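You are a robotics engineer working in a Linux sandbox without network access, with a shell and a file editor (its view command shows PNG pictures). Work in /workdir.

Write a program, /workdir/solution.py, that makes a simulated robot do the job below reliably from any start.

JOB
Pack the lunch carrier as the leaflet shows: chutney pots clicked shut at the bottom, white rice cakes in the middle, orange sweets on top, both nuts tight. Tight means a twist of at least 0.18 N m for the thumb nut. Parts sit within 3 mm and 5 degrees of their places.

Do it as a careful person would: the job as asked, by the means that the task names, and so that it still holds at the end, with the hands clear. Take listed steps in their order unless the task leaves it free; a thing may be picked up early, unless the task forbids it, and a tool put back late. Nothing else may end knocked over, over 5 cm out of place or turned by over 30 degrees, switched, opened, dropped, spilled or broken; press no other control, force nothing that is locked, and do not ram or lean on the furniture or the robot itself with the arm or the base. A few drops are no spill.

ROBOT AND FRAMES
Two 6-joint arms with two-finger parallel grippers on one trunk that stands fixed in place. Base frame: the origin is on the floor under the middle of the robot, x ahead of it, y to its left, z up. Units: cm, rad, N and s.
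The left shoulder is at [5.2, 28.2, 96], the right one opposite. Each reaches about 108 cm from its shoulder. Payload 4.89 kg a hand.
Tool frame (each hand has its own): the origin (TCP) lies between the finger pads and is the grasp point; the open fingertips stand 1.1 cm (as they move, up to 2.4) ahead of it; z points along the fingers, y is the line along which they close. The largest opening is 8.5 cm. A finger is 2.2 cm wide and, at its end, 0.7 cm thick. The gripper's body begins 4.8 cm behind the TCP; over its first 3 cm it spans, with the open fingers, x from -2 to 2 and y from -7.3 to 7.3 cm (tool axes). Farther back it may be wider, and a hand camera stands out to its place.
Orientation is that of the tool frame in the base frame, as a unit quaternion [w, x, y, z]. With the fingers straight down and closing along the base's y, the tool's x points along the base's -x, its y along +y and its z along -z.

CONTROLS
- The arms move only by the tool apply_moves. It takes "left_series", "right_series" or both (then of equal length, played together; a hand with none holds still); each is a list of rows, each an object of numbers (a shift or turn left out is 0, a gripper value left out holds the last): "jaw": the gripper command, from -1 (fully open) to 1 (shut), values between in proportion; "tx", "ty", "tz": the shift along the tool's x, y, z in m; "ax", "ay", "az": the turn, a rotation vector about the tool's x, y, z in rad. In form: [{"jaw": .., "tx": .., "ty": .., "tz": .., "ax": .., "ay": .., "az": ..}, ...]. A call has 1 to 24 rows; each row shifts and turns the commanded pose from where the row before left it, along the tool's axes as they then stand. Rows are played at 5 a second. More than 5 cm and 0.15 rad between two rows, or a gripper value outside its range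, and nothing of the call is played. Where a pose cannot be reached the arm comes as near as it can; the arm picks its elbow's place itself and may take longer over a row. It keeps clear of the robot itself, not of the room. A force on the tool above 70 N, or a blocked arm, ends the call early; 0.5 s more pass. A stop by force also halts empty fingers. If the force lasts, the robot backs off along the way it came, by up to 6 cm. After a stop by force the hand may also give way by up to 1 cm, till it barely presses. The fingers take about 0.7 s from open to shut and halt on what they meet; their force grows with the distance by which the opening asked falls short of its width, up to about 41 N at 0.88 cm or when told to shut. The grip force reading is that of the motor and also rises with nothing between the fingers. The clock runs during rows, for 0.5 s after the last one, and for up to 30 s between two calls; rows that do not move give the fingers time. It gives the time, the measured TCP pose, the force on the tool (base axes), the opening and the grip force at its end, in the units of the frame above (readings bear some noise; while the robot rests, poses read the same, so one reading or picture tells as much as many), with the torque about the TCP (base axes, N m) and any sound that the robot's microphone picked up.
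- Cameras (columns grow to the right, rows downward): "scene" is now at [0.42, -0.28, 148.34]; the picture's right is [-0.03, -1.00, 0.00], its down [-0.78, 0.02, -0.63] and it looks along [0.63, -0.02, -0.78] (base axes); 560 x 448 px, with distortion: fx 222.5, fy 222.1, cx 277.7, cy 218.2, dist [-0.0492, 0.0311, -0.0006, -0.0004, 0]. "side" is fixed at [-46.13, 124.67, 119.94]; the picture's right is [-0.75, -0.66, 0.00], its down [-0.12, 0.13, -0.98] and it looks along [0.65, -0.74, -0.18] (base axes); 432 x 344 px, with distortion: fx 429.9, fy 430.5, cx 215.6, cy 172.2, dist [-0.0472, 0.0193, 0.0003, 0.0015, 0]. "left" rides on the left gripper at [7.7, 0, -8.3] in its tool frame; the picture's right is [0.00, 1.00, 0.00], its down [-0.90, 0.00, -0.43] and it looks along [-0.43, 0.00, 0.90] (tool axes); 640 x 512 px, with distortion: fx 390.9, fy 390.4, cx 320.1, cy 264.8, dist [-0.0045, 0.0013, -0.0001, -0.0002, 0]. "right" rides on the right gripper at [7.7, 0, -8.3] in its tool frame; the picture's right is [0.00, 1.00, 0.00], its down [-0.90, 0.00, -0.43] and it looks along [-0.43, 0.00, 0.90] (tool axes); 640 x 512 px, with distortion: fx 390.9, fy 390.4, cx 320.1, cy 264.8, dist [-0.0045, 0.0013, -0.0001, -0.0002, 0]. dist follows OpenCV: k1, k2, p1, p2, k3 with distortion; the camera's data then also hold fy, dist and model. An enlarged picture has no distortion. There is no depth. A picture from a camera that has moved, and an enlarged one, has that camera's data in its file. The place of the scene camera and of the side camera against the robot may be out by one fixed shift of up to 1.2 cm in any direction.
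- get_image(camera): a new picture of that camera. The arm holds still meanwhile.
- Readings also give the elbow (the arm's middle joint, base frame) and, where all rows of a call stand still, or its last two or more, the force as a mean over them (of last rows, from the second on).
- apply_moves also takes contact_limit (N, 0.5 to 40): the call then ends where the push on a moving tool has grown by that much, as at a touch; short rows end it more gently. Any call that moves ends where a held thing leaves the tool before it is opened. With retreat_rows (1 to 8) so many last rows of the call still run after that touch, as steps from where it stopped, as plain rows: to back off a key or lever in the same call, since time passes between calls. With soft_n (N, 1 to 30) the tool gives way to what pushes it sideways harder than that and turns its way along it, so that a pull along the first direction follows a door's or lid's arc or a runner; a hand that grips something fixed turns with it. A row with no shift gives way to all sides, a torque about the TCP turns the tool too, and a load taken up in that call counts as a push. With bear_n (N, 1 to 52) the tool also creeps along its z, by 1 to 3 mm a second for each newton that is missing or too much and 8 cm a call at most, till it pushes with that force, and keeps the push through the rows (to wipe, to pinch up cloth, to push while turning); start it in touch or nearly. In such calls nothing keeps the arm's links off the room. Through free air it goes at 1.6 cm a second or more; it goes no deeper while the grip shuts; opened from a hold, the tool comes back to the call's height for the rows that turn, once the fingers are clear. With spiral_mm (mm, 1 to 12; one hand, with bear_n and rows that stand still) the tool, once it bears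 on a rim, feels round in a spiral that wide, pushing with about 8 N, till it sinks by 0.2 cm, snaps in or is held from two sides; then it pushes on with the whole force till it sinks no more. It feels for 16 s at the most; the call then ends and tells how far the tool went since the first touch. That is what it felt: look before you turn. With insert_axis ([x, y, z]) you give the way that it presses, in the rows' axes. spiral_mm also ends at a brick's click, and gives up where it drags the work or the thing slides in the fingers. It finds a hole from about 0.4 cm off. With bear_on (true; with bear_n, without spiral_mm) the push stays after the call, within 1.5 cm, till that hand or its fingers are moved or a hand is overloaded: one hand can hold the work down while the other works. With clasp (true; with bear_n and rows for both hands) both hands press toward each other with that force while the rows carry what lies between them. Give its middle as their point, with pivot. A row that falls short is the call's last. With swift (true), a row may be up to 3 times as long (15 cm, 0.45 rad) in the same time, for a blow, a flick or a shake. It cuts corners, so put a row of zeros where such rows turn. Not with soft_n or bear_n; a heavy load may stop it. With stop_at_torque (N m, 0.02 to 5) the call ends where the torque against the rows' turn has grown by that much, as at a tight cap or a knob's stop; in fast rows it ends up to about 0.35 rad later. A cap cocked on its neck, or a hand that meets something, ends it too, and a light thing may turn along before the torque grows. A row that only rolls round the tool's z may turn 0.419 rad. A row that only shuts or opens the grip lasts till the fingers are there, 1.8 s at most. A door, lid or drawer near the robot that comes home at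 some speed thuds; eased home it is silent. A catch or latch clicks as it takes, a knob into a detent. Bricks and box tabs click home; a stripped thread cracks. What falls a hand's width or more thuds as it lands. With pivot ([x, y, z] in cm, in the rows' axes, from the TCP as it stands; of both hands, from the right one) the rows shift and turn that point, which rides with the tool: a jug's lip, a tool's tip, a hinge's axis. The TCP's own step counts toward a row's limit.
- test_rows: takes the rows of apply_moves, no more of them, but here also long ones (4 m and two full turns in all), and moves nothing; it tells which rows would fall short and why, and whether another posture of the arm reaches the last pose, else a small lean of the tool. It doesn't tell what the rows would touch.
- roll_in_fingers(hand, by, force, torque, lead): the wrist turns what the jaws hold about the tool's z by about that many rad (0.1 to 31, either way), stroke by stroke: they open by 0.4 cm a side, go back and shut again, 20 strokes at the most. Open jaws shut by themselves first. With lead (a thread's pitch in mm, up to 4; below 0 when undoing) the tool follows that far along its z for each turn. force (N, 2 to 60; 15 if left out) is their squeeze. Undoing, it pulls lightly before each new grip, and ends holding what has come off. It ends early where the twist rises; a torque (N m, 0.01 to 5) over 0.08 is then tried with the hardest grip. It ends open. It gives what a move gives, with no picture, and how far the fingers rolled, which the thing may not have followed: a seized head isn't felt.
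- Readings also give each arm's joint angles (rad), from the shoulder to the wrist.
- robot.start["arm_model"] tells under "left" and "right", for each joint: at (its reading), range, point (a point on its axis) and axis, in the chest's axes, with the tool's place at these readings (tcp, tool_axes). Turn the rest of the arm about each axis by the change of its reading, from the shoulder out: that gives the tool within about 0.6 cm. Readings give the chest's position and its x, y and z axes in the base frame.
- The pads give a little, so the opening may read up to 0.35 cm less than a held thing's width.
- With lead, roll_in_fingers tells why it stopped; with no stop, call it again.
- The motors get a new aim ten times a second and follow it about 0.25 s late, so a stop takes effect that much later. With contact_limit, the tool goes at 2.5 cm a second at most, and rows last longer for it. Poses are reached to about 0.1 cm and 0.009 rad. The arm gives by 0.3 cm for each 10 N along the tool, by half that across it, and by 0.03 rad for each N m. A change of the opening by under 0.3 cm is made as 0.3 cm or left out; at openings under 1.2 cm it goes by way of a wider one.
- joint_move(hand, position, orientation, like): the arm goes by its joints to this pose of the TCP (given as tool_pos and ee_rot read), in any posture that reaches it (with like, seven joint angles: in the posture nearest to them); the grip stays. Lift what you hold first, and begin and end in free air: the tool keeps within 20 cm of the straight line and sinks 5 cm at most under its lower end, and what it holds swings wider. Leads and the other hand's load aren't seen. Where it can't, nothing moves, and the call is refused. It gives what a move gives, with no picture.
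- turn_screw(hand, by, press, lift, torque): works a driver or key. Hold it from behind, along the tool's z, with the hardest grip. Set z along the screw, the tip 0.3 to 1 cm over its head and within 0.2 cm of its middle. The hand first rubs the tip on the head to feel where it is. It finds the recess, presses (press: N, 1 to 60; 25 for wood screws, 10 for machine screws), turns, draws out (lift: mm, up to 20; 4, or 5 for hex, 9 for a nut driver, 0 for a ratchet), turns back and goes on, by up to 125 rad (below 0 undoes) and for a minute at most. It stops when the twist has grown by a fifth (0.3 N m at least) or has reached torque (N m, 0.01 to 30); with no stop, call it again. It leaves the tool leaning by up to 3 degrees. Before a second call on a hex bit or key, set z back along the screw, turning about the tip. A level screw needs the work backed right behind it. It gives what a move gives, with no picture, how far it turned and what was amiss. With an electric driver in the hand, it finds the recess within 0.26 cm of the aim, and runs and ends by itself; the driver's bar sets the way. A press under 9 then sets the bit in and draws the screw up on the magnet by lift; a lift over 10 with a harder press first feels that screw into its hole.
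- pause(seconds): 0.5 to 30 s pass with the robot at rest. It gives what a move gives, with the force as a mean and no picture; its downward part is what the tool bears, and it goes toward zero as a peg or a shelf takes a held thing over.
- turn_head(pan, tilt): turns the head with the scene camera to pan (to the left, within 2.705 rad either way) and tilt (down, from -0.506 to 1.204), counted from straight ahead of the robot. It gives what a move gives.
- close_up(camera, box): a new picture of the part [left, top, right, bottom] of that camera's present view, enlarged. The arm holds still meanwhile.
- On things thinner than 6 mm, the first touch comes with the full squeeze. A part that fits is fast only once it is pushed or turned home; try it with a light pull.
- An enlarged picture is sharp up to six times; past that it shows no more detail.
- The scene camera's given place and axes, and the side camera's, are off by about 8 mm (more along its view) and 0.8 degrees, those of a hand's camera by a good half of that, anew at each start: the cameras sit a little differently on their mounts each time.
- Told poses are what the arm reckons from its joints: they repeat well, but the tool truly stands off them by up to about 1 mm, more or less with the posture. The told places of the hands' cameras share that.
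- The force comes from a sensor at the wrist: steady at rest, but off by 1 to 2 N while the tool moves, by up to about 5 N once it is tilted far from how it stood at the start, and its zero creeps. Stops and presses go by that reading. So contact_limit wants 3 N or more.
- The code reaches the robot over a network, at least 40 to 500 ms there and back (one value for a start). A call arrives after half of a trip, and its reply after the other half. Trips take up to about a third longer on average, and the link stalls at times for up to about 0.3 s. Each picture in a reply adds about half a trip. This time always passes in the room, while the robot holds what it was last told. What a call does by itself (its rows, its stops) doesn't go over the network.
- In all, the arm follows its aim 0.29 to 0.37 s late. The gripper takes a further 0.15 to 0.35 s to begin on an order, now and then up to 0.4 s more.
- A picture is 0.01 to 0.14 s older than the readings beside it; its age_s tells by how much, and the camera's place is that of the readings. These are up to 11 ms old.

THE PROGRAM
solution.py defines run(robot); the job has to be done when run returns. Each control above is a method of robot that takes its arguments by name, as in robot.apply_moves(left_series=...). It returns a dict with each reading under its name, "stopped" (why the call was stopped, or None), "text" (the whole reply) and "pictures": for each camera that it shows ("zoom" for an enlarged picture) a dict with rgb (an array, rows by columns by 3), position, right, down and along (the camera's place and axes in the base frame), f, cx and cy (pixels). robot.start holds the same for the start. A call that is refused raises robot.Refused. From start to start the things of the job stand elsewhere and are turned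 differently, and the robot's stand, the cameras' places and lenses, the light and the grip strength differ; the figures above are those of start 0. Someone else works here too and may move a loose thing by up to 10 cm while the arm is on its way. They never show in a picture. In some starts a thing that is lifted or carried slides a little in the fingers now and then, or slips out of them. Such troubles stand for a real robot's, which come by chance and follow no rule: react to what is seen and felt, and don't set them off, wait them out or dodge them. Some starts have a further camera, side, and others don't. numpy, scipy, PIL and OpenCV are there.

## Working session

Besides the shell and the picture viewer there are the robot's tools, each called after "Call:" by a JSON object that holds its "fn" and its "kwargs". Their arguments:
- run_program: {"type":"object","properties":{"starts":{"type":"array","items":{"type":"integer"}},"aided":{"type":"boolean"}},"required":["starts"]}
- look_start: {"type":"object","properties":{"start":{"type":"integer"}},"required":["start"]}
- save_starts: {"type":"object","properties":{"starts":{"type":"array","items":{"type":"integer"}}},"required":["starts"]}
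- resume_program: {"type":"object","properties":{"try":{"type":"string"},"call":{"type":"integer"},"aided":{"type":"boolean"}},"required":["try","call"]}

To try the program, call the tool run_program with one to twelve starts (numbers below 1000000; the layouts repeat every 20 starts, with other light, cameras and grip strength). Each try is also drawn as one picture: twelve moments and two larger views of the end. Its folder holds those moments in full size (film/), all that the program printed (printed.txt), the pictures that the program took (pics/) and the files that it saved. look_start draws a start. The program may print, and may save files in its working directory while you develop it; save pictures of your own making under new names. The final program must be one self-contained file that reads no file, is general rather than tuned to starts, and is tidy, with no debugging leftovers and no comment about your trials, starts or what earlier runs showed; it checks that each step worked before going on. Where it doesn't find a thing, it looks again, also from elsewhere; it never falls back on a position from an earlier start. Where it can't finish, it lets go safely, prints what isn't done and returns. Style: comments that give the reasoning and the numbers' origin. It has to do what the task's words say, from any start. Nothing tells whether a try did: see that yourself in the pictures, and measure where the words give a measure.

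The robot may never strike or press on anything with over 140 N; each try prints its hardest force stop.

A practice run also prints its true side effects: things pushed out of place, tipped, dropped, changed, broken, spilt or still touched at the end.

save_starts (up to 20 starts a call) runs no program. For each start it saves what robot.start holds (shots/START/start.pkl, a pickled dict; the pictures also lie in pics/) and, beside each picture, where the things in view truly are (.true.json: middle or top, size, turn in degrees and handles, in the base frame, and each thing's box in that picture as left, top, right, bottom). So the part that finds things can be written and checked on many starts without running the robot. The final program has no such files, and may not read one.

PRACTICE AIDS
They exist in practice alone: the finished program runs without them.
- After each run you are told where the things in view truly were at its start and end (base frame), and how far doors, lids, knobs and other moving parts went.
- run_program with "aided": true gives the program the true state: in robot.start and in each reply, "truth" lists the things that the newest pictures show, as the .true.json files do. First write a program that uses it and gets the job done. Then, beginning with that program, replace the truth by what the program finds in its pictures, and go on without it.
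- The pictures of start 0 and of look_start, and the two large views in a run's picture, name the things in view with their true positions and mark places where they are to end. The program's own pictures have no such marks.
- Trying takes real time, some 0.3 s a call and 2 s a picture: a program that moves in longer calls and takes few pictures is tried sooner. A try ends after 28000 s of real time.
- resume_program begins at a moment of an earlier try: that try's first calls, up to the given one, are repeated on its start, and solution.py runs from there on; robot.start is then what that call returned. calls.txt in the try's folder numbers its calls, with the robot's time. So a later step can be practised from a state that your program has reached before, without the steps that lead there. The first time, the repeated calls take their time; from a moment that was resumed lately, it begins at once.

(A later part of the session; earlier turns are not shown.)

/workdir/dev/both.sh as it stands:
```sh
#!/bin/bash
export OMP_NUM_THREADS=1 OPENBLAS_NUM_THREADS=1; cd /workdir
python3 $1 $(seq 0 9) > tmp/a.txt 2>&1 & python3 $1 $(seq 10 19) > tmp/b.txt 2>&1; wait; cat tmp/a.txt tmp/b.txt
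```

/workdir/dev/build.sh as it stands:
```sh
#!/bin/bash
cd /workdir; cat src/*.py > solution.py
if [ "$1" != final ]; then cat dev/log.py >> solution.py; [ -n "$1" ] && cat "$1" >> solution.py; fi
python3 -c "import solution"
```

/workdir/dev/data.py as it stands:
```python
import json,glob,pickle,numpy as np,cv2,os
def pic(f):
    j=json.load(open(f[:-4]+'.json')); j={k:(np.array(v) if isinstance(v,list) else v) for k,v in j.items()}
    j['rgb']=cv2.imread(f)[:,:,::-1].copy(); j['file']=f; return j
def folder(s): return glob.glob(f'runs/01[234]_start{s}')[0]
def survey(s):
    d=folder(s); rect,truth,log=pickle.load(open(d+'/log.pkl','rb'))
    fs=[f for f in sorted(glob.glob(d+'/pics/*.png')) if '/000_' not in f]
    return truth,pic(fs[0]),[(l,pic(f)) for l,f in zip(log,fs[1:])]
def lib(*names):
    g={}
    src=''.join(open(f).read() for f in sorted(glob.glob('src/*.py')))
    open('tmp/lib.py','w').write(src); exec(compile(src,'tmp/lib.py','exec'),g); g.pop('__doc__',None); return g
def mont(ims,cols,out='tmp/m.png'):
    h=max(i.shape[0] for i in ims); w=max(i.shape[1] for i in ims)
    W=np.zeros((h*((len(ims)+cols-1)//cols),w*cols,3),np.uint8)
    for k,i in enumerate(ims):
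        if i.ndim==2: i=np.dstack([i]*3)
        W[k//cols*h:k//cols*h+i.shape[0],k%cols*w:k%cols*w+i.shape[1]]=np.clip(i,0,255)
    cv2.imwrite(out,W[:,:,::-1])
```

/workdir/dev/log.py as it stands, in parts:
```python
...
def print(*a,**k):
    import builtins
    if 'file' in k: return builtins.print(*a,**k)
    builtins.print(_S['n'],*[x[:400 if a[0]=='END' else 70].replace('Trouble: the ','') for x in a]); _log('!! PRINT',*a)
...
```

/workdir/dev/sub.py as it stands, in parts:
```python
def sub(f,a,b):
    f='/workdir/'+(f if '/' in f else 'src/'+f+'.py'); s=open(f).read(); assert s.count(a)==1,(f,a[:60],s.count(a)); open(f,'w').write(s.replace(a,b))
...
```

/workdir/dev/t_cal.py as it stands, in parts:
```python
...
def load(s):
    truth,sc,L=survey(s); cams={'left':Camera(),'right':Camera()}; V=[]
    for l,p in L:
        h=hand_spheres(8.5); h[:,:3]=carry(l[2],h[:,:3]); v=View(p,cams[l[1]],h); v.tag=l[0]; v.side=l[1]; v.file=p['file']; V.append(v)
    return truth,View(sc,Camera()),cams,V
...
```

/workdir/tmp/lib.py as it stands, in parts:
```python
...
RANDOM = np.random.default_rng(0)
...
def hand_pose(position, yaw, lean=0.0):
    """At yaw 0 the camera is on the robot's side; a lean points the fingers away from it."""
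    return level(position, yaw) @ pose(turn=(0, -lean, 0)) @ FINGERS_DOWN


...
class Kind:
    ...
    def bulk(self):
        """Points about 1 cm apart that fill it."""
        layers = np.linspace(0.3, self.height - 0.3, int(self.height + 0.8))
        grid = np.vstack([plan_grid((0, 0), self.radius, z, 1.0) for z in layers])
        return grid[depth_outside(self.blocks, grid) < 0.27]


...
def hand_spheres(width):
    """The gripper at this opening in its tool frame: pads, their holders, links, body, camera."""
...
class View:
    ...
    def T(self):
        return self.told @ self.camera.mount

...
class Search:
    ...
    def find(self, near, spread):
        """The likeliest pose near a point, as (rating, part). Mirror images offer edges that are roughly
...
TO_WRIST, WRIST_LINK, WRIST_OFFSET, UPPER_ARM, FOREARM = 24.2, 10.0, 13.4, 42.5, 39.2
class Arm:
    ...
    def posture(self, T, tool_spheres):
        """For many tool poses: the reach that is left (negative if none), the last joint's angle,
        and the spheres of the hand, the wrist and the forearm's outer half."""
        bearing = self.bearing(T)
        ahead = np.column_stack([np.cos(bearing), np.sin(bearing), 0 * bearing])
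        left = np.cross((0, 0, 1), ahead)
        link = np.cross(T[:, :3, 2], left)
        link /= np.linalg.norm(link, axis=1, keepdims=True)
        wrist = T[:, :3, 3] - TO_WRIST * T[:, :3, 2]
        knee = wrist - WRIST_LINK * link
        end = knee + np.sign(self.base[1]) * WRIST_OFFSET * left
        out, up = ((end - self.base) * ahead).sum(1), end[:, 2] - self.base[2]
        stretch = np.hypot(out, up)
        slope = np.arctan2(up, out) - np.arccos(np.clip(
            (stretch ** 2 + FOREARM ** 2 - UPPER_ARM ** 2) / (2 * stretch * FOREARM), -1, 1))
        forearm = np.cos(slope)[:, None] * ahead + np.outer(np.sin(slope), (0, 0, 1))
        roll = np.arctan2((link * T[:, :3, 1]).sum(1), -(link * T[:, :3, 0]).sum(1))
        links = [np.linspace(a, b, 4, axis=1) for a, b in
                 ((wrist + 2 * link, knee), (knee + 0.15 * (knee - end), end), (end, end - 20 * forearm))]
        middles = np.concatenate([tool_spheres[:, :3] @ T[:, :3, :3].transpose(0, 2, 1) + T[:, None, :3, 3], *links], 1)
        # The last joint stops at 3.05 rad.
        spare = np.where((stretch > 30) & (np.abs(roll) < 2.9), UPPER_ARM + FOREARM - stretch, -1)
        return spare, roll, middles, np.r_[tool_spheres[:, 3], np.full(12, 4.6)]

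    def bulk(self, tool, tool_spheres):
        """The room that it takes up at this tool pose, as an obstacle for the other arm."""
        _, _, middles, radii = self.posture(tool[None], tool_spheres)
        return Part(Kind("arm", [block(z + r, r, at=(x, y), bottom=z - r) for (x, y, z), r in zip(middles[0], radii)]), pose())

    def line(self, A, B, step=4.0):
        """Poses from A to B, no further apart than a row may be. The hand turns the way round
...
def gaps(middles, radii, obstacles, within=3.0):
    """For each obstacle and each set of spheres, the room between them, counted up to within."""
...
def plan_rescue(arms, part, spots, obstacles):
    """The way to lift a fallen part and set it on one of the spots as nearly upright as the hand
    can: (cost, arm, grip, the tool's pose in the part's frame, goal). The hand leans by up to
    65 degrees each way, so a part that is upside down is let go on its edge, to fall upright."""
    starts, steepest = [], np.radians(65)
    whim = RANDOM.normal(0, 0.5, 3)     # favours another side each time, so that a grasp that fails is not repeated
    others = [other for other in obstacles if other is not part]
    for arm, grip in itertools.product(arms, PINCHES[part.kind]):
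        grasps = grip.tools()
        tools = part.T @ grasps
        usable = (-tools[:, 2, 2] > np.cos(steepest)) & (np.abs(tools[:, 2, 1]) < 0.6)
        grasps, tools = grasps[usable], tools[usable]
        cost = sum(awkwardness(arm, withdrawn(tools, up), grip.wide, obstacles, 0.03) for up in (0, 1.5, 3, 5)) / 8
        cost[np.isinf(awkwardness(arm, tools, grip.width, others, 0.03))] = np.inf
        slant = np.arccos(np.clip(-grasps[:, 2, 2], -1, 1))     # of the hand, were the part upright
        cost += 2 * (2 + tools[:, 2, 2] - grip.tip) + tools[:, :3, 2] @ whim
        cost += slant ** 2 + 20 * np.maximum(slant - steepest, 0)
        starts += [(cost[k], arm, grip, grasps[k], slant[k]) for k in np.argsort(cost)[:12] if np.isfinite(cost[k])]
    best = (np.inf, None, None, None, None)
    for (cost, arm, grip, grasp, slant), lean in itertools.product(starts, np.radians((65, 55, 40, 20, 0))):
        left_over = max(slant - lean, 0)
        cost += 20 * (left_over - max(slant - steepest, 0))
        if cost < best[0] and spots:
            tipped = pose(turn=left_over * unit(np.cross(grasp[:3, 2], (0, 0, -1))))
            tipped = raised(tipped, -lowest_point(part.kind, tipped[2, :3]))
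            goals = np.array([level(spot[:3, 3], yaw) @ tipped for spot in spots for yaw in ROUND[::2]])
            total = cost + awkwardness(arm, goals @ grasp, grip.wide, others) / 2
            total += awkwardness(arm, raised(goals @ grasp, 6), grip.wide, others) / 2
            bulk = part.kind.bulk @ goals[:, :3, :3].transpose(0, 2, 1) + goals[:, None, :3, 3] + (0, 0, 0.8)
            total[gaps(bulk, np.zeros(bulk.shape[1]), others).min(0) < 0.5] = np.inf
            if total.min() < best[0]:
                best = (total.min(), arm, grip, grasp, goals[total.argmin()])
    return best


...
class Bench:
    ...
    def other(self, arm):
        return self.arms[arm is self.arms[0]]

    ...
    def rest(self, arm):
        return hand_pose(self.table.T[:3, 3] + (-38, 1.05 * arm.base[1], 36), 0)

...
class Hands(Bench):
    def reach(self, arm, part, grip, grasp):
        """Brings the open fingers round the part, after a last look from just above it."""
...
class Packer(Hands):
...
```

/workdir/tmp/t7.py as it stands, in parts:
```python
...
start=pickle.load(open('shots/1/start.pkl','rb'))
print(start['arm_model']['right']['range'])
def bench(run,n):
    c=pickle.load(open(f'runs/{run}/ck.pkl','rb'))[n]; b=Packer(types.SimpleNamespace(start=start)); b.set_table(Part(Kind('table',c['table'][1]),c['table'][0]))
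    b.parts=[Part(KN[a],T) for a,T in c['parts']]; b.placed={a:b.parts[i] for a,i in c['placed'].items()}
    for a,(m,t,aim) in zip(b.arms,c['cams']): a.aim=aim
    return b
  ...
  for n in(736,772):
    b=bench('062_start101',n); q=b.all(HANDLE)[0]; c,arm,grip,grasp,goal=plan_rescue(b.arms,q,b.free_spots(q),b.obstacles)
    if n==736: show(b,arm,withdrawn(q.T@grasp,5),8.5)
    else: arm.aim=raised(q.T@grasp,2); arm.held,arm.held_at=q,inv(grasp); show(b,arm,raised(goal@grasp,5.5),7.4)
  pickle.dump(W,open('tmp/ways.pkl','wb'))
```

```bash
cd /workdir && cat > tmp/t8.py <<'E'
import sys; sys.path.insert(0,'dev'); sys.path.insert(0,'tmp')
from t7 import *
import re
D=pickle.load(open('runs/063_start1/reach.pkl','rb'))
b=Packer(types.SimpleNamespace(start=start))
F=[]
def feat(arm,P,rest):
    o=b.other(arm); B=o.bulk(rest,hand_spheres(8.5))
    sp,roll,mid,rad=arm.posture(P,hand_spheres(8.5))
    cam=(np.linalg.norm(mid[:,-13,None]-mid[:,-8:],axis=2)-2.2-4.6).min(1)
    return gaps(mid,rad,[B],30.)[0],cam,roll
for side,base,P,t in D:
    arm=b.arms[side=='right']; o=b.other(arm)
    g,cam,roll=feat(arm,P,hand_pose((41,1.05*o.base[1]-3,110),0))
    if 'short' in t:
        k=int(re.search(r'row (\d+)',t).group(1)); print(side,P[k,:3,3].round(0),g[k-1:k+1].round(1),cam[k-1:k+1].round(1),t[t.find('the arm'):][:40])
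    else: F.append((g.min(),cam.min()))
F=np.array(F); print(np.sort(F[:,0])[:20].round(1)); print(np.sort(F[:,1])[:20].round(1))
W=pickle.load(open('tmp/ways.pkl','rb')); b=bench('062_start101',772); arm=b.arms[1]; way=W[1][1]
P=np.array([T for A,B in zip(way,way[1:]) for T in arm.line(A,B,3)]); print(b.rest(b.arms[0])[:3,3],[x.round(1) for x in feat(arm,P,b.rest(b.arms[0]))])
print(start['arm_model']['left']['point'], b.arms[0].base)
E
OMP_NUM_THREADS=1 python3 tmp/t8.py; grep -B6 "out of reach" runs/058_start82/log.txt | cut -c1-200 | head -20; cat runs/058_start82/printed.txt | cut -c1-100| uniq -c | head
```

```text
[[-2.96706, 2.96706], [-1.65806, 1.95477], [0.0, 0.0], [0.03491, 2.86234], [-1.15192, 4.76475], [-2.96706, 2.96706], [-3.05433, 3.05433]]
left [62. 13. 82.] [30. 30.] [6.5 7.8] the arm would meet the robot's body; sho
left [ 41. -31.  77.] [24.3 25.4] [6.8 6.3] the arm would meet the robot's body; sho
left [73. 26. 94.] [30. 30.] [7.7 8.9] the arm would meet the robot's body; sho
right [51. 20. 92.] [ 1.  -1.7] [7.8 7.7] the arm would meet the other arm; short 
right [57. 29. 90.] [ 1.3 -0.5] [5.6 5.2] the arm would meet the other arm; short 
right [56. 21. 93.] [ 1.5 -0.9] [3.2 2.9] the arm would meet the other arm; short 
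[-0.6  4.   4.6  4.7  4.7  4.9  6.1  6.3  6.6  6.8  7.7  7.8  8.6  8.9  8.9  9.3  9.3  9.4 10.2 11. ]
[-2.  -1.4 -1.3 -0.8 -0.8 -0.7 -0.7  0.4  0.7  0.7  0.8  0.9  1.   1.1  1.2  1.2  1.3  1.3  1.6  1.7]
[ 41.13  40.99 110.01] [array([30. , 30. , 30. , 29.9, 27.8, 25.8, 24.1, 22.5, 21.4, 20.5, 20.2, 20.2, 20.4, 21. , 21.6, 22.2]), array([ 7.4,  7.4,  7.6,  7.8,  8.2,  8.6,  9. ,  9.5, 10. , 10.2, 10.2, 10.2,  9.7,  9.5,  9.5,  9.5]), array([0.4, 0.4, 0.5, 0.6, 0.7, 0.8, 0.9, 0.9, 1. , 1.1, 1.2, 1.3, 1.4, 1.5, 1.5, 1.5])]
[[6.0, 42.0, 0.0], [5.46, 28.21, 0.0], [5.46, 28.21, 0.0], [16.29, 40.9, 41.23], [52.56, 39.47, 26.43], [52.07, 26.78, 26.43], [62.06, 26.39, 16.44]] [ 6.02 42.01 95.99]
 679 1195.0   placed 0 1 2 3 4 5 6 7 8 9 10 11 12 13 14
 679 1195.0 RESCUE thumb nut
 679 1195.0   rescue plan thumb nut[38.3 16.4 75.9]t179 cost 41.11 right width 2.6 hand 60 -> 20 goal [45.38 16.62 75.51] t99 2.9s
 680 1200.0      apply r  [37.51, -36.62, 109.88] F [-0.1, -0.3, 0.5] Mz -0.01 w 3.6 g 0.1  
 684 1210.8   fit reach thumb nut q 0.79 moved [0.05 0.05 0.08] [-0. -0.  0.] 
 688 1215.5      apply r {'contact_limit': 5} [37.74, 17.62, 81.61] F [-3.3, 1.2, 0.4] Mz 0.31 w 3.6 g 0.0  
 688 1215.5 !! TROUBLE in rescue out of reach
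 688 1215.5 !! PRINT Trouble: out of reach.
      1 649 thumb nut is not in its place.
      1 688 Trouble: out of reach.
      1 834 hands do not both get at the carrier.
      1 955 thumb nut is not in its place.
      1 990 fingers missed the thumb nut.
      1 1106 thumb nut is not in its place.
      1 1174 thumb nut has slipped out.
      1 1218 carrier is not where it was.
      1 1258 carrier is not where it was.
      1 1267 Not done: placing a thumb nut (step 14), placing a thumb nut (step 15)
```

```bash
cd /workdir && cat dev/sub.py && cat > tmp/e.py <<'E'
import sys; sys.path.insert(0,'dev')
from sub import *
sub('d_arm','''        # The last joint stops at 3.05 rad.
        spare = np.where((stretch > 30) & (np.abs(roll) < 2.9), UPPER_ARM + FOREARM - stretch, -1)
''','''        # The last joint stops at 3.05 rad, and a hand that points far outwards meets its own forearm.
        free = (stretch > 30) & (np.abs(roll) < 2.9) & (np.sign(self.base[1]) * (T[:, :3, 2] * left).sum(1) < 0.8)
        spare = np.where(free, UPPER_ARM + FOREARM - stretch, -1)
''')
sub('e_plan','''    whim = RANDOM.normal(0, 0.5, 3)     # favours another side each time, so that a grasp that fails is not repeated
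''','''    whims = RANDOM.normal(0, 0.5, (2, 3))   # favour other sides each time, so that what fails is not repeated
''')
sub('e_plan','tools[:, :3, 2] @ whim\n','tools[:, :3, 2] @ whims[0]\n')
sub('e_plan','''            bulk = part.kind.bulk @''','''            total += np.linalg.norm(whims[1]) + (goals @ grasp)[:, :3, 2] @ whims[1]
            bulk = part.kind.bulk @''')
E
python3 tmp/e.py && dev/build.sh && cat dev/fake.py | head -60 && time dev/both.sh dev/fake.py | cut -c1-200 | tail -30
```

```text
def sub(f,a,b):
    f='/workdir/'+(f if '/' in f else 'src/'+f+'.py'); s=open(f).read(); assert s.count(a)==1,(f,a[:60],s.count(a)); open(f,'w').write(s.replace(a,b))
def cut(f,a,z,b):
    f='/workdir/'+(f if '/' in f else 'src/'+f+'.py'); s=open(f).read(); assert s.count(a)==1,(f,a[:60],s.count(a)); i=s.index(a); j=s.index(z,i+1) if z else len(s); open(f,'w').write(s[:i]+b+s[j:])
import sys,time; sys.path.insert(0,'dev')
from data import *
G=lib(); globals().update(G)
np.set_printoptions(precision=1,suppress=True,linewidth=200)
class Fake:
    Refused=ValueError
    def __init__(s,n):
        s.start=pickle.load(open(f'shots/{n}/start.pkl','rb')); s.st=dict(s.start); s.T={}; s.rows=0
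    def apply_moves(s,**k):
        h='left' if 'left_series' in k else 'right'; arm=s.P.arms[h=='right']; T=s.T.get(h,arm.pose)
        for r in k[h+'_series']:
            g=lambda *a:np.array([r.get(x,0) for x in a]); s.rows+=1
            assert np.linalg.norm(g('tx','ty','tz'))<=.05 and np.linalg.norm(g('ax','ay','az'))<=.42,r
            T=T@pose(g('tx','ty','tz')*100,g('ax','ay','az'))
            if 'jaw' in r:
                w=(1-r['jaw'])*4.25; gr=GRIPS.get(s.kind); s.st[h+'_grip_width']=gr.width if gr and (abs(w-gr.asked)<.01 or sys._getframe(3).f_code.co_name=='grip_nut') else w
        s.T[h]=T; s.st[h+'_tool_pos']=T[:3,3]; s.st[h+'_ee_rot']=np.roll(Rotation.from_matrix(T[:3,:3]).as_quat(),1)
        s.st[h+'_gripper_force']=5; s.st[h+'_moment']=[0,0,.4*(list(r)==['az'] and 0<r['az']<.05)]
        if list(r)==['az']:
            sp,roll,m,rad=arm.posture(T[None],hand_spheres(3.4)); assert sp[0]>0,roll
        return dict(s.st,stopped=None,text='',heard='snap')
    def roll_in_fingers(s,**k): return dict(s.st,stopped='torque asked' if k['by']==18 else None,text='',**{'fingers rolled':min(k['by'],18 if k['by']!=18 else 1)})
G['locate']=lambda *a,**k:1.; G['agreement']=lambda *a,**k:1.; Arm.look=lambda s:None; G['print']=lambda *a:out.append(str(a[0])) if a[0]!='tight' else 0
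pt=plan_transfer; last={}
def ptl(arms,part,*a,**k):
    r=pt(arms,part,*a,**k); last[part]=r; return r
G['plan_transfer']=ptl
pick=Packer.pick
def pk(s,arm,part,grip,grasp):
    s.robot.kind=part.kind; r=last[part]
    out.append('%s%s %s%.0f %.1f'%('*' if sys._getframe(1).f_code.co_name=='set_aside' else '',part.kind.name.split()[-1][:4],arm.side[0].upper(),np.degrees(np.arcsin(-grasp[2,0]))+0,r[0])); pick(s,arm,part,grip,grasp)
Packer.pick=pk
def screw(s,arm,goal,h): s.lower(arm,goal,h); s.let_go(arm,7)
def rec(s,*a): raise KeyError
Packer.empty_hand=rec; G['colour_share']=lambda *a:1
put=Packer.put
def pu(s,step): s.robot.step=step; put(s,step)
Packer.put=pu
def see(s,part,view,fr):
    f=sys._getframe(1)
    if f.f_code.co_name=='confirm': return f.f_locals['step']<=s.robot.step
    if f.f_code.co_name=='<genexpr>': return s.robot.step<s.next_step
    return True
Bench.see=see
ph=plan_hold
def phl(h,*a):
    r=ph(h,*a); out.append('H%s %.1f %s%s'%(h.side[0],r[0],int(np.degrees(np.arccos(-r[1][2,2]))+.5),'u' if r[1][2,0]>0 else 'd')); return r
G['plan_hold']=phl; sk=Arm.sink
G['HOLD_DOWN']=0
Arm.sink=lambda s,d,**k: sk(s,.5,**k) or True if d==1.1 else sk(s,d,**k)
def world(s,n):
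    f=f'tmp/table{n}.pkl'
    if not os.path.exists(f):
        import t_det; t=t_det.loadc(n)[2]; pickle.dump((t.T,t.kind.blocks),open(f,'wb'))
    T,b=pickle.load(open(f,'rb')); s.set_table(Part(Kind('table',b),T))
    for arm in s.arms: arm.move(s.rest(arm)); arm.parked=True
    out.append(str([len([1 for v in s.overview(a,0)]) for a in s.arms]))
    s.parts=[Part(KINDS[i],T) for i,T in pickle.load(open(f'tmp/parts{n}.pkl','rb'))]; f=s.placed[0]=s.all(FRAME)[0]; f.T = level(f.T[:3, 3], wrap(heading(f.T), np.pi))
Arm.look=lambda s,*a:1
if __name__=='__main__':
0 [4, 4]|tin R0 0.2|pot R0 1.4|pot R0 1.2|lid R0 2.5|lid R0 2.8|*hand L0 1.0|tin L0 0.2|cake R0 2.0|cake R0 2.0|tin L0 0.2|swee R0 2.0|swee R0 2.1|lid R10 1.5|hand L0 0.1|nut R0 0.8|Hl 0.1 55d|nut L0 
1 [4, 4]|tin L0 0.2|pot R0 1.2|pot R0 1.5|lid R0 2.6|lid R10 2.8|*hand L0 0.4|tin L0 0.2|cake R0 2.0|cake R0 2.0|tin L0 0.2|swee R0 1.5|*swee R40 4.9|swee R0 1.3|lid R10 1.2|hand L0 0.1|nut R0 0.9|Hl 
2 [4, 4]|tin R0 0.2|pot R0 1.3|pot R0 1.6|lid L0 2.4|lid R0 2.5|*hand L0 0.3|tin L0 0.2|cake R0 2.0|cake R0 2.0|tin L0 0.2|swee R0 1.5|swee R0 1.7|lid R10 1.3|hand L0 0.1|nut L0 1.2|Hr 0.2 55d|Hl 0.1 
3 [4, 4]|tin L0 0.2|pot R0 1.3|pot R0 1.9|lid R0 2.3|lid R0 2.5|tin L0 0.2|cake R0 2.0|cake R0 2.2|tin L0 0.2|swee R0 1.5|swee R10 4.6|lid R0 0.5|hand L10 1.4|nut L0 0.8|Hr 0.1 55d|Hl 0.1 55d|nut L0 1
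4 [4, 4]|tin L0 0.2|pot L0 1.3|pot R0 1.2|lid R0 2.4|lid R0 2.5|*hand L0 0.1|tin L0 0.2|cake R0 2.0|cake R0 2.1|tin L0 0.2|swee R0 1.5|swee R0 1.5|lid R0 0.7|hand L0 0.1|nut L0 0.8|Hr 0.2 55d|Hl 0.1 5
5 [4, 4]|tin L0 0.2|pot R0 1.5|pot R0 1.8|lid R0 2.4|lid R0 2.3|*hand L0 1.8|tin L0 0.2|cake R0 2.0|cake R0 2.0|tin L0 0.2|swee R0 1.5|swee R-10 2.9|lid R0 1.1|hand L0 0.1|nut L0 0.9|Hr 0.1 55d|Hl 0.1
6 [4, 4]|tin L0 0.2|pot R0 1.3|pot R0 1.3|lid R0 2.4|lid R0 2.5|*hand L0 0.0|tin L0 0.2|cake R0 2.0|cake R0 2.2|tin L0 0.2|swee R0 1.6|swee R0 1.6|lid R0 0.5|hand L0 0.1|nut L0 0.8|Hr 0.2 55d|Hl 0.1 5
7 [4, 4]|tin R0 0.2|pot R0 1.3|pot R0 1.7|lid R0 2.4|lid R0 2.8|*hand L0 0.7|tin L0 0.2|cake R0 2.0|cake R0 2.0|tin L0 0.2|swee R0 2.0|swee R10 3.3|lid R10 1.5|hand L0 0.1|nut R0 0.8|Hl 0.1 55d|nut L0
8 [4, 4]|tin L0 0.2|pot R0 1.3|pot R0 1.7|lid R0 2.6|lid R0 2.8|*hand L0 0.8|tin L0 0.2|cake R0 2.0|cake R0 2.0|tin L0 0.2|swee R0 1.5|swee R0 1.5|lid R10 1.3|hand L0 0.1|nut R0 0.8|Hl 0.1 55d|nut L0 
9 [4, 4]|tin L0 0.2|pot R0 1.3|pot R0 1.6|lid R0 2.4|lid R0 2.9|*hand L0 0.2|tin L0 0.2|cake R0 2.0|cake R0 2.0|tin L0 0.2|swee R0 1.5|swee R-10 3.3|lid R10 1.3|hand L0 0.1|nut R0 0.8|Hl 0.1 55d|nut L
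10 [4, 4]|tin R0 0.2|pot R0 1.3|pot R0 1.3|lid R0 2.3|lid L10 3.2|*hand L0 0.1|tin L0 0.2|cake R0 2.0|cake R0 2.0|tin L0 0.2|swee R0 1.5|swee R0 1.5|lid R10 1.6|hand L0 0.1|nut L0 0.8|Hr 0.2 55d|Hl 0.
11 [4, 4]|tin L0 0.2|pot R0 1.3|pot R0 1.7|lid R0 2.6|lid R20 3.6|tin L0 0.2|cake R0 2.0|cake R0 2.0|tin L0 0.2|swee R0 1.5|swee R10 3.4|*lid R40 3.8|lid R0 0.5|hand L0 0.3|nut R0 1.3|Hl 0.1 55d|nut L
12 [4, 4]|tin L0 0.2|pot R0 1.5|pot R0 1.7|lid R0 2.4|lid R0 2.4|*hand L0 0.2|tin L0 0.2|cake R0 2.0|cake R0 2.0|tin L0 0.2|swee R0 1.5|swee R10 3.7|lid R0 0.5|hand L0 0.1|nut L0 0.8|Hr 0.2 55d|Hl 0.1
13 [4, 4]|tin L0 0.2|pot R0 1.3|pot R0 1.5|lid L0 2.4|lid R0 2.5|*hand L0 0.1|tin L0 0.2|cake R0 2.0|cake R0 2.0|tin L0 0.2|swee R0 1.6|swee R10 3.1|lid R20 1.8|hand L0 0.1|nut L0 0.8|Hr 0.2 55d|Hl 0.
14 [4, 4]|tin L0 0.2|pot R0 2.1|pot R0 2.1|lid L0 2.4|lid R0 2.4|*hand L0 0.0|tin L0 0.2|cake R0 2.0|cake R0 2.0|tin L0 0.2|swee R0 1.5|swee R0 1.9|lid R0 1.0|hand L0 0.1|nut L0 0.8|Hr 0.2 55d|Hl 0.1 
15 [4, 4]|*hand L0 0.2|tin L0 0.2|pot R0 1.5|pot R0 1.2|lid R0 2.3|lid R0 2.7|tin L0 0.2|cake R0 2.0|cake R0 2.0|tin L0 0.2|swee R10 3.0|swee R10 4.1|lid R10 1.1|hand L0 0.2|nut L0 0.8|Hr 0.1 55d|Hl 0
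16 [4, 4]|tin L0 0.2|pot R0 1.5|pot R0 1.6|lid R0 2.3|lid R0 2.6|*hand L0 0.6|tin L0 0.2|cake R0 2.0|cake R0 2.1|tin L0 0.2|swee R0 2.1|swee R0 2.2|lid R10 1.2|hand L0 0.1|nut L0 0.8|Hr 0.2 55d|Hl 0.1
17 [3, 3]|tin L0 0.2|pot R0 1.4|pot R0 1.3|lid R0 2.4|lid R20 3.8|*hand L0 0.4|tin L0 0.2|cake R0 2.0|cake R0 2.0|tin L0 0.2|swee R0 1.5|swee R10 3.2|lid R20 2.5|hand L0 0.1|nut L10 1.8|Hl 0.1 55d|nut
18 [4, 4]|tin L0 0.2|pot R0 1.3|pot R0 1.3|lid R0 2.4|lid R0 2.7|*hand L0 0.3|tin L0 0.2|cake R0 2.0|cake R0 2.0|tin L0 0.2|swee R0 2.6|swee R10 3.1|lid R10 1.3|hand L0 0.1|nut R0 0.8|Hl 0.1 55d|nut L
19 [4, 4]|tin L0 0.2|pot R0 1.2|pot R0 1.3|lid R0 2.4|lid R0 2.3|*hand L0 0.1|tin L0 0.2|cake R0 2.0|cake R0 2.0|tin L0 0.2|swee R0 2.8|swee R10 3.4|lid R0 0.5|hand L0 0.1|nut L0 0.8|Hr 0.2 55d|Hl 0.1
real	0m50.436s
user	1m35.247s
sys	0m0.241s
```

```bash
cd /workdir && cat tmp/a.txt tmp/b.txt | rev | cut -c1-30 | rev | sed 's/.*|//' | sort | uniq -c; cat src/a_head.py src/b_parts.py
```

```text
"""Packs a three-tier lunch carrier in the order of its leaflet.

Lengths are in cm, angles in rad, forces in N. A pose is a 4 x 4 matrix in the base frame.
"""
import contextlib
import functools
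import itertools

import cv2
import numpy as np
from scipy.spatial.transform import Rotation


class Trouble(Exception):
    """A step did not go as planned; the text says what was seen or felt."""


# ---------------------------------------------------------------- poses

def pose(position=(0, 0, 0), turn=(0, 0, 0)):
    T = np.eye(4)
    T[:3, :3] = cv2.Rodrigues(np.array(turn, float))[0]
    T[:3, 3] = position
    return T


def level(position, yaw=0.0):
    return pose(position, (0, 0, yaw))


def raised(T, height):
    return pose((0, 0, height)) @ T


def carry(T, points):
    return np.asarray(points, float) @ T[:3, :3].T + T[:3, 3]


def heading(T):
    return np.arctan2(T[1, 0] - T[0, 1], T[0, 0] + T[1, 1])


def tilt(T):
    return np.arccos(np.clip(T[2, 2], -1, 1))


def turn_of(T):
    return Rotation.from_matrix(T[:3, :3]).as_rotvec()


def apart(A, B):
    """The distance between two poses, seen from above."""
    return np.linalg.norm(A[:2, 3] - B[:2, 3])


def wrap(angle, period=2 * np.pi):
    return (angle + period / 2) % period - period / 2


def plan_grid(middle, reach, z, cell):
    """Level points round middle; rows run along y and columns along x."""
    steps = np.arange(-int(reach / cell), int(reach / cell) + 1) * cell
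    x, y = np.meshgrid(middle[0] + steps, middle[1] + steps)
    return np.dstack([x, y, np.full_like(x, z)])


def unit(vectors):
    return vectors / (np.linalg.norm(vectors, axis=-1, keepdims=True) + 1e-12)


def first(items):
    return items[0]


inv = np.linalg.inv
RANDOM = np.random.default_rng(0)
FINGERS_DOWN = np.diag([-1.0, 1, -1, 1])


def hand_pose(position, yaw, lean=0.0):
    """At yaw 0 the camera is on the robot's side; a lean points the fingers away from it."""
    return level(position, yaw) @ pose(turn=(0, -lean, 0)) @ FINGERS_DOWN


# ---------------------------------------------------------------- shapes of the things
# Sizes are those of the real parts, measured in close-up pictures. Each part's origin is the
# middle of its underside, with x along the line of the two rods.

def ring(radius, z, x=0.0, y=0.0, span=(0, 360), count=32):
    angle = np.radians(np.linspace(*span, count + 1))
    return np.column_stack([x + radius * np.cos(angle), y + radius * np.sin(angle), np.full(count + 1, z)])


def stroke(*corners, count=8):
    return np.vstack([np.linspace(a, b, count, endpoint=False) for a, b in zip(corners, corners[1:])] + [corners[-1]])


def both_ends(*lines):
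    return [line * flip for line in lines for flip in ((1, 1, 1), (-1, -1, 1))]


def turned(*profile, x=0.0):
    """Points on a round body with this profile of (radius, height)."""
    return np.vstack([ring(radius, z, x, count=48) for radius, z in profile])


def eyelets(outer, z):
    return both_ends(ring(outer, z, ROD_X, span=(-110, 110), count=20), ring(0.4, z, ROD_X, count=16))


def block(top, radius=0.0, half=(0, 0), at=(0, 0), bottom=0.0, wall=np.inf):
    """An upright prism over a rectangle that is widened by radius (so also a cylinder);
    with a wall thickness it is hollow."""
    return (*at, *half, radius, bottom, top, wall)


def depth_outside(blocks, points):
    """Signed distance of points from the nearest of some blocks; flat points ignore height."""
    nearest = np.inf
    for x, y, half_x, half_y, radius, bottom, top, wall in blocks:
        x, y = np.abs(points[..., 0] - x) - half_x, np.abs(points[..., 1] - y) - half_y
        depth = outside_corner(x, y) - radius
        depth = np.maximum(depth, -depth - wall)
        if points.shape[-1] == 3:
            depth = outside_corner(depth, np.maximum(points[..., 2] - top, bottom - points[..., 2]))
        nearest = np.minimum(nearest, depth)
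    return nearest


def outside_corner(a, b):
    return np.where((a > 0) & (b > 0), np.sqrt(a * a + b * b), np.maximum(a, b))


class Look:
    """The edges that a thing shows. lines: its sharp edges, seen from above; under: those seen
    from below. bodies: its convex pieces, whose outline depends on the view."""

    def __init__(self, lines=(), bodies=(), under=()):
        self.lines, self.bodies, self.under = list(lines), list(bodies), list(under if under or bodies else lines)


class Kind:
    """blocks: its bulk. colour, at the height patch_z and within the outline of patch, marks it from
    afar. period: the turn after which it looks the same (0 if round). walls: bodies of steel, which
    mirror the table while the thing stands, and so are of use only for a fallen one."""

    def __init__(self, name, blocks, count=1, colour=None, patch_z=0.0, patch=None, period=0.0, walls=(), **edges):
        self.name, self.blocks, self.count, self.period = name, blocks, count, period
        self.colour, self.patch_z, self.patch = colour, patch_z, patch or blocks
        self.standing = self.held = Look(**edges)
        self.fallen = Look(self.standing.lines, self.standing.bodies + list(walls), self.standing.under)
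        self.height = max(b[6] for b in blocks)
        self.radius = max(np.hypot(abs(b[0]) + b[2], abs(b[1]) + b[3]) + b[4] for b in blocks)

    def bulk(self):
        """Points about 1 cm apart that fill it."""
        layers = np.linspace(0.3, self.height - 0.3, int(self.height + 0.8))
        grid = np.vstack([plan_grid((0, 0), self.radius, z, 1.0) for z in layers])
        return grid[depth_outside(self.blocks, grid) < 0.27]


ROD_X, ROD_TOP, PITCH = 7.4, 15.0, 0.1      # the rods have an M6 thread
RODS = (ROD_X, -ROD_X)
WELL_Y, FLOOR = 3.0, 0.4        # a tin's two wells; the floor's height in a tin and in the tray

FRAME = Kind(
    "frame", [block(0.6, 6.0), block(0.6, half=(8.35, 1.0))] + [block(ROD_TOP, 0.3, at=(x, 0)) for x in RODS],
    1, "grey", 0.6, period=np.pi,
    lines=both_ends(ring(6.0, 0.6, span=(12, 168)), ring(0.205, ROD_TOP, ROD_X, count=24),
                    stroke((6.1, -1, 0.6), (8.35, -1, 0.6), (8.35, 1, 0.6), (6.1, 1, 0.6))))
BARE_RODS = Look(both_ends(ring(0.205, ROD_TOP, ROD_X, count=8)), [turned((0.3, 5), (0.3, ROD_TOP), x=x) for x in RODS])
# The tips' rings alone are easily mistaken for the highlights on them.
ROD_ENDS = Look(FRAME.standing.lines, [turned((0.3, ROD_TOP - 1.5), (0.3, ROD_TOP - 0.1), (0.205, ROD_TOP), x=x) for x in RODS])
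TIN = Kind(
    "tin", [block(4.4, 6.2, wall=0.3), block(FLOOR, 6.2)] + [block(3.8, 1.0, at=(x, 0), bottom=3.4) for x in RODS],
    3, "grey", 4.3, period=np.pi, patch=[block(0, 6.2), block(0, 1.0, half=(ROD_X, 0))],
    lines=eyelets(0.99, 3.8) + both_ends(
        ring(6.21, 4.39, span=(10, 170)), ring(5.93, 4.39, span=(0, 180)), ring(5.76, FLOOR, span=(0, 180), count=16),
        ring(2.53, FLOOR, y=WELL_Y, count=16), ring(2.7, 0.74, y=WELL_Y, count=16)),
    under=eyelets(0.99, 3.4) + [ring(5.6, 0), ring(6.2, 0.35)], walls=[turned((6.2, 0.35), (6.2, 4.4))])
LID = Kind(
    "carrier lid", [block(1.0, 6.25), block(0.8, 1.0, half=(ROD_X, 0)), block(2.4, 0.78)], 1, "grey", 0.7, period=np.pi,
    lines=eyelets(1.0, 0.8) + both_ends(ring(6.25, 0.68, span=(10, 170))),
    under=eyelets(1.0, 0.4) + both_ends(ring(6.25, 0.4, span=(10, 170))) + [ring(5.7, 0)],
    bodies=[turned((0.78, 1.1), (0.78, 2.2), (0.58, 2.4))])
BRACKETS = eyelets(1.1, 0.4) + both_ends(*[stroke((6.6, y, 0.4), (3.7, y, 0.4), (3.7, y, 5.2)) for y in (0.98, -0.98)],
                                         *[stroke((x, -1, 5.27), (x, 1, 5.27), count=6) for x in (3.44, 3.71)])
HANDLE = Kind(
    "handle", [block(0.4, 1.05, half=(1.5, 0), at=(x, 0)) for x in (5.9, -5.9)] + [block(5.1, half=(3.5, 0.5), bottom=3.8)]
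    + [block(5.3, half=(0.2, 1.0), at=(x, 0)) for x in (3.55, -3.55)], 1, "grey", 0.4, period=np.pi,
    patch=[block(0.4, 1.0, half=(1.4, 0), at=(x, 0)) for x in (6, -6)],
    lines=BRACKETS, under=BRACKETS, bodies=[turned((0.65, -3.4), (0.65, 3.4), x=4.45)[:, ::-1]])
# On its side, its faces mirror the table; what shows are the bar and the bright edges of the sheet.
SHEET = both_ends(ring(1.1, 0.4, ROD_X, span=(-90, 90), count=12), *[
    stroke((ROD_X, y, z), (x, y, z), (x, y, 5.2), count=12) for y in (0.98, -0.98) for x, z in ((3.44, 0), (3.7, 0.4))])
HANDLE.fallen = Look(SHEET, HANDLE.standing.bodies, SHEET)
POT = Kind("chutney pot", [block(2.7, 2.0)], 2, "chutney", 2.5, lines=[ring(2.0, 2.7, count=24), ring(1.85, 2.7, count=72)],
           under=[ring(1.75, 0)], walls=[turned((1.75, 0), (2.0, 0.27), (2.0, 2.7))])
CAP = Kind("pot lid", [block(1.2, 2.3)], 2, "red", 0.7, lines=[ring(2.3, 1.1)],
           under=[ring(2.28, 0.02), ring(2.07, 0.02)], bodies=[turned((2.28, 0.02), (2.3, 1.1), (2.2, 1.2))])
# From above, an empty well has the outline of a cake; the crease round the cake's top tells them apart.
# The wider crease round its underside tells which way up it lies.
LENS = turned((1.4, 0), (2.12, 0.25), (2.41, 1.43), (2.03, 2.02), (1.4, 2.22), (0.1, 2.4))
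CAKE = Kind("rice cake", [block(2.4, 2.38)], 2, "white", 1.5, lines=[ring(2.0, 2.02, count=110)],
            under=[ring(2.12, 0.25, count=110)], bodies=[LENS])
CAKE.held = Look(bodies=[LENS * (1, 0.94, 1)])      # the fingers squeeze it a little
BALL = [(1.74 * np.cos(a), 1.56 + 1.74 * np.sin(a)) for a in np.linspace(-0.08, 1.4, 12)]      # it sits in a paper cup
SWEET = Kind("sweet", [block(3.3, 2.08)], 2, "orange", 1.7, bodies=[turned(*BALL), turned((1.68, 0), (2.05, 1.3), *BALL)])
NUT = Kind("thumb nut", [block(1.9, 1.3)], 2, "black", 1.3, lines=[ring(1.1, 1.9, count=96)], under=[ring(0.8, 0, count=70)],
           bodies=[turned((0.8, 0), (1.25, 0.55), (1.25, 1.65), (1.1, 1.9))])
TRAY = Kind(
    "tray", [block(FLOOR, 1.5, half=(11, 7.5)), block(1.2, 1.5, half=(11, 7.5), wall=1.0)], 1, "not blue", 1.0, period=np.pi,
    lines=both_ends(stroke((10.5, 9, 1), (-10.5, 9, 1), count=24), stroke((12.5, -7, 1), (12.5, 7, 1), count=24)))
# The leaflet is a board that leans back on a stand; its bulk is modelled as a flight of steps.
LEAFLET = Kind(
    "leaflet", [block(3 * k + 2, half=(21, 9.5 - 0.83 * k), at=(0, 9.5 + 0.83 * k)) for k in range(10)],
    1, "grey", 0.5, period=2 * np.pi, patch=[block(0, half=(21, 5), at=(0, 5))],
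    lines=[stroke((-21, 15.1, 27), (-21, 0, 0.55), (21, 0, 0.55), (21, 15.1, 27), count=32)])
KINDS = [LEAFLET, TRAY, TIN, FRAME, LID, HANDLE, CAP, SWEET, CAKE, POT, NUT]


class Part:
    def __init__(self, kind, T, look=None):
        self.kind, self.T, self.look = kind, T, look or kind.standing

    @property
    def middle(self):
        return carry(self.T, (0, 0, self.kind.height / 2))

    def distance(self, points):
        return depth_outside(self.kind.blocks, carry(inv(self.T), points))

    def beside(self, points):
        """Like distance, but seen along its own z."""
        return depth_outside(self.kind.blocks, carry(inv(self.T), points)[..., :2])


def in_leaflet(kind, middles, known):
    """Whether a part would be inside the leaflet's stand. So little of it would show there that any edge fits."""
    return sum((other.beside(middles) < -kind.radius / 2 for other in known if other.kind is LEAFLET), 0 * middles[..., 0]) > 0


# ---------------------------------------------------------------- shape of the hand

def beads(a, b, radius):
    """A bar from a to b as a row of spheres (x, y, z, radius)."""
    count = int(np.linalg.norm(np.subtract(b, a)) / max(radius, 0.6)) + 2
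    return np.column_stack([np.linspace(a, b, count), np.full(count, radius)])


def fingertip(width):
    """How far the tips stand ahead of the TCP: the fingers swing on links of 5.7 cm."""
    return np.sqrt(5.715 ** 2 - (width / 2 - 0.49) ** 2) - 3.25


def hand_spheres(width):
    """The gripper at this opening in its tool frame: pads, their holders, links, body, camera."""
    y, z = width / 2, fingertip(width)
    knuckle = (0, np.interp(width, (0, 5.4), (5.6, 6.3)), -6.6 - 0.28 * width)
    finger = np.vstack(
        [beads((x, y + 0.35, z - 0.3), (x, y + 0.35, z - 3.5), 0.37) for x in (-0.8, 0, 0.8)]
        + [beads((x, y + 0.9, z - 1.05), (x, y + 0.9, z - 4), 0.42) for x in (-0.4, 0.4)]
        + [beads((x, y + 0.7, z - 4.45), (x, 1.3, -8), 0.7) for x in (-1.15, 0, 1.15)]
        + [beads((-0.75, y + 2.5, z - 5.05), (0.75, y + 2.5, z - 5.05), 0.7),
           beads((0, y + 2.4, z - 5.3), knuckle, 0.9), beads((0, 0.5, -7), (0, 2.5, -8.5), 2.1)])
    return np.vstack([finger, finger * (1, -1, 1, 1), beads((0, 0, -12.5), (0, 0, -25), 4.3),
                      beads((-4, 0, -9.5), (-4, 0, -11), 2.0), [(8, 0, -10.05, 2.2)]])bash: rev: command not found
bash: rev: command not found
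```

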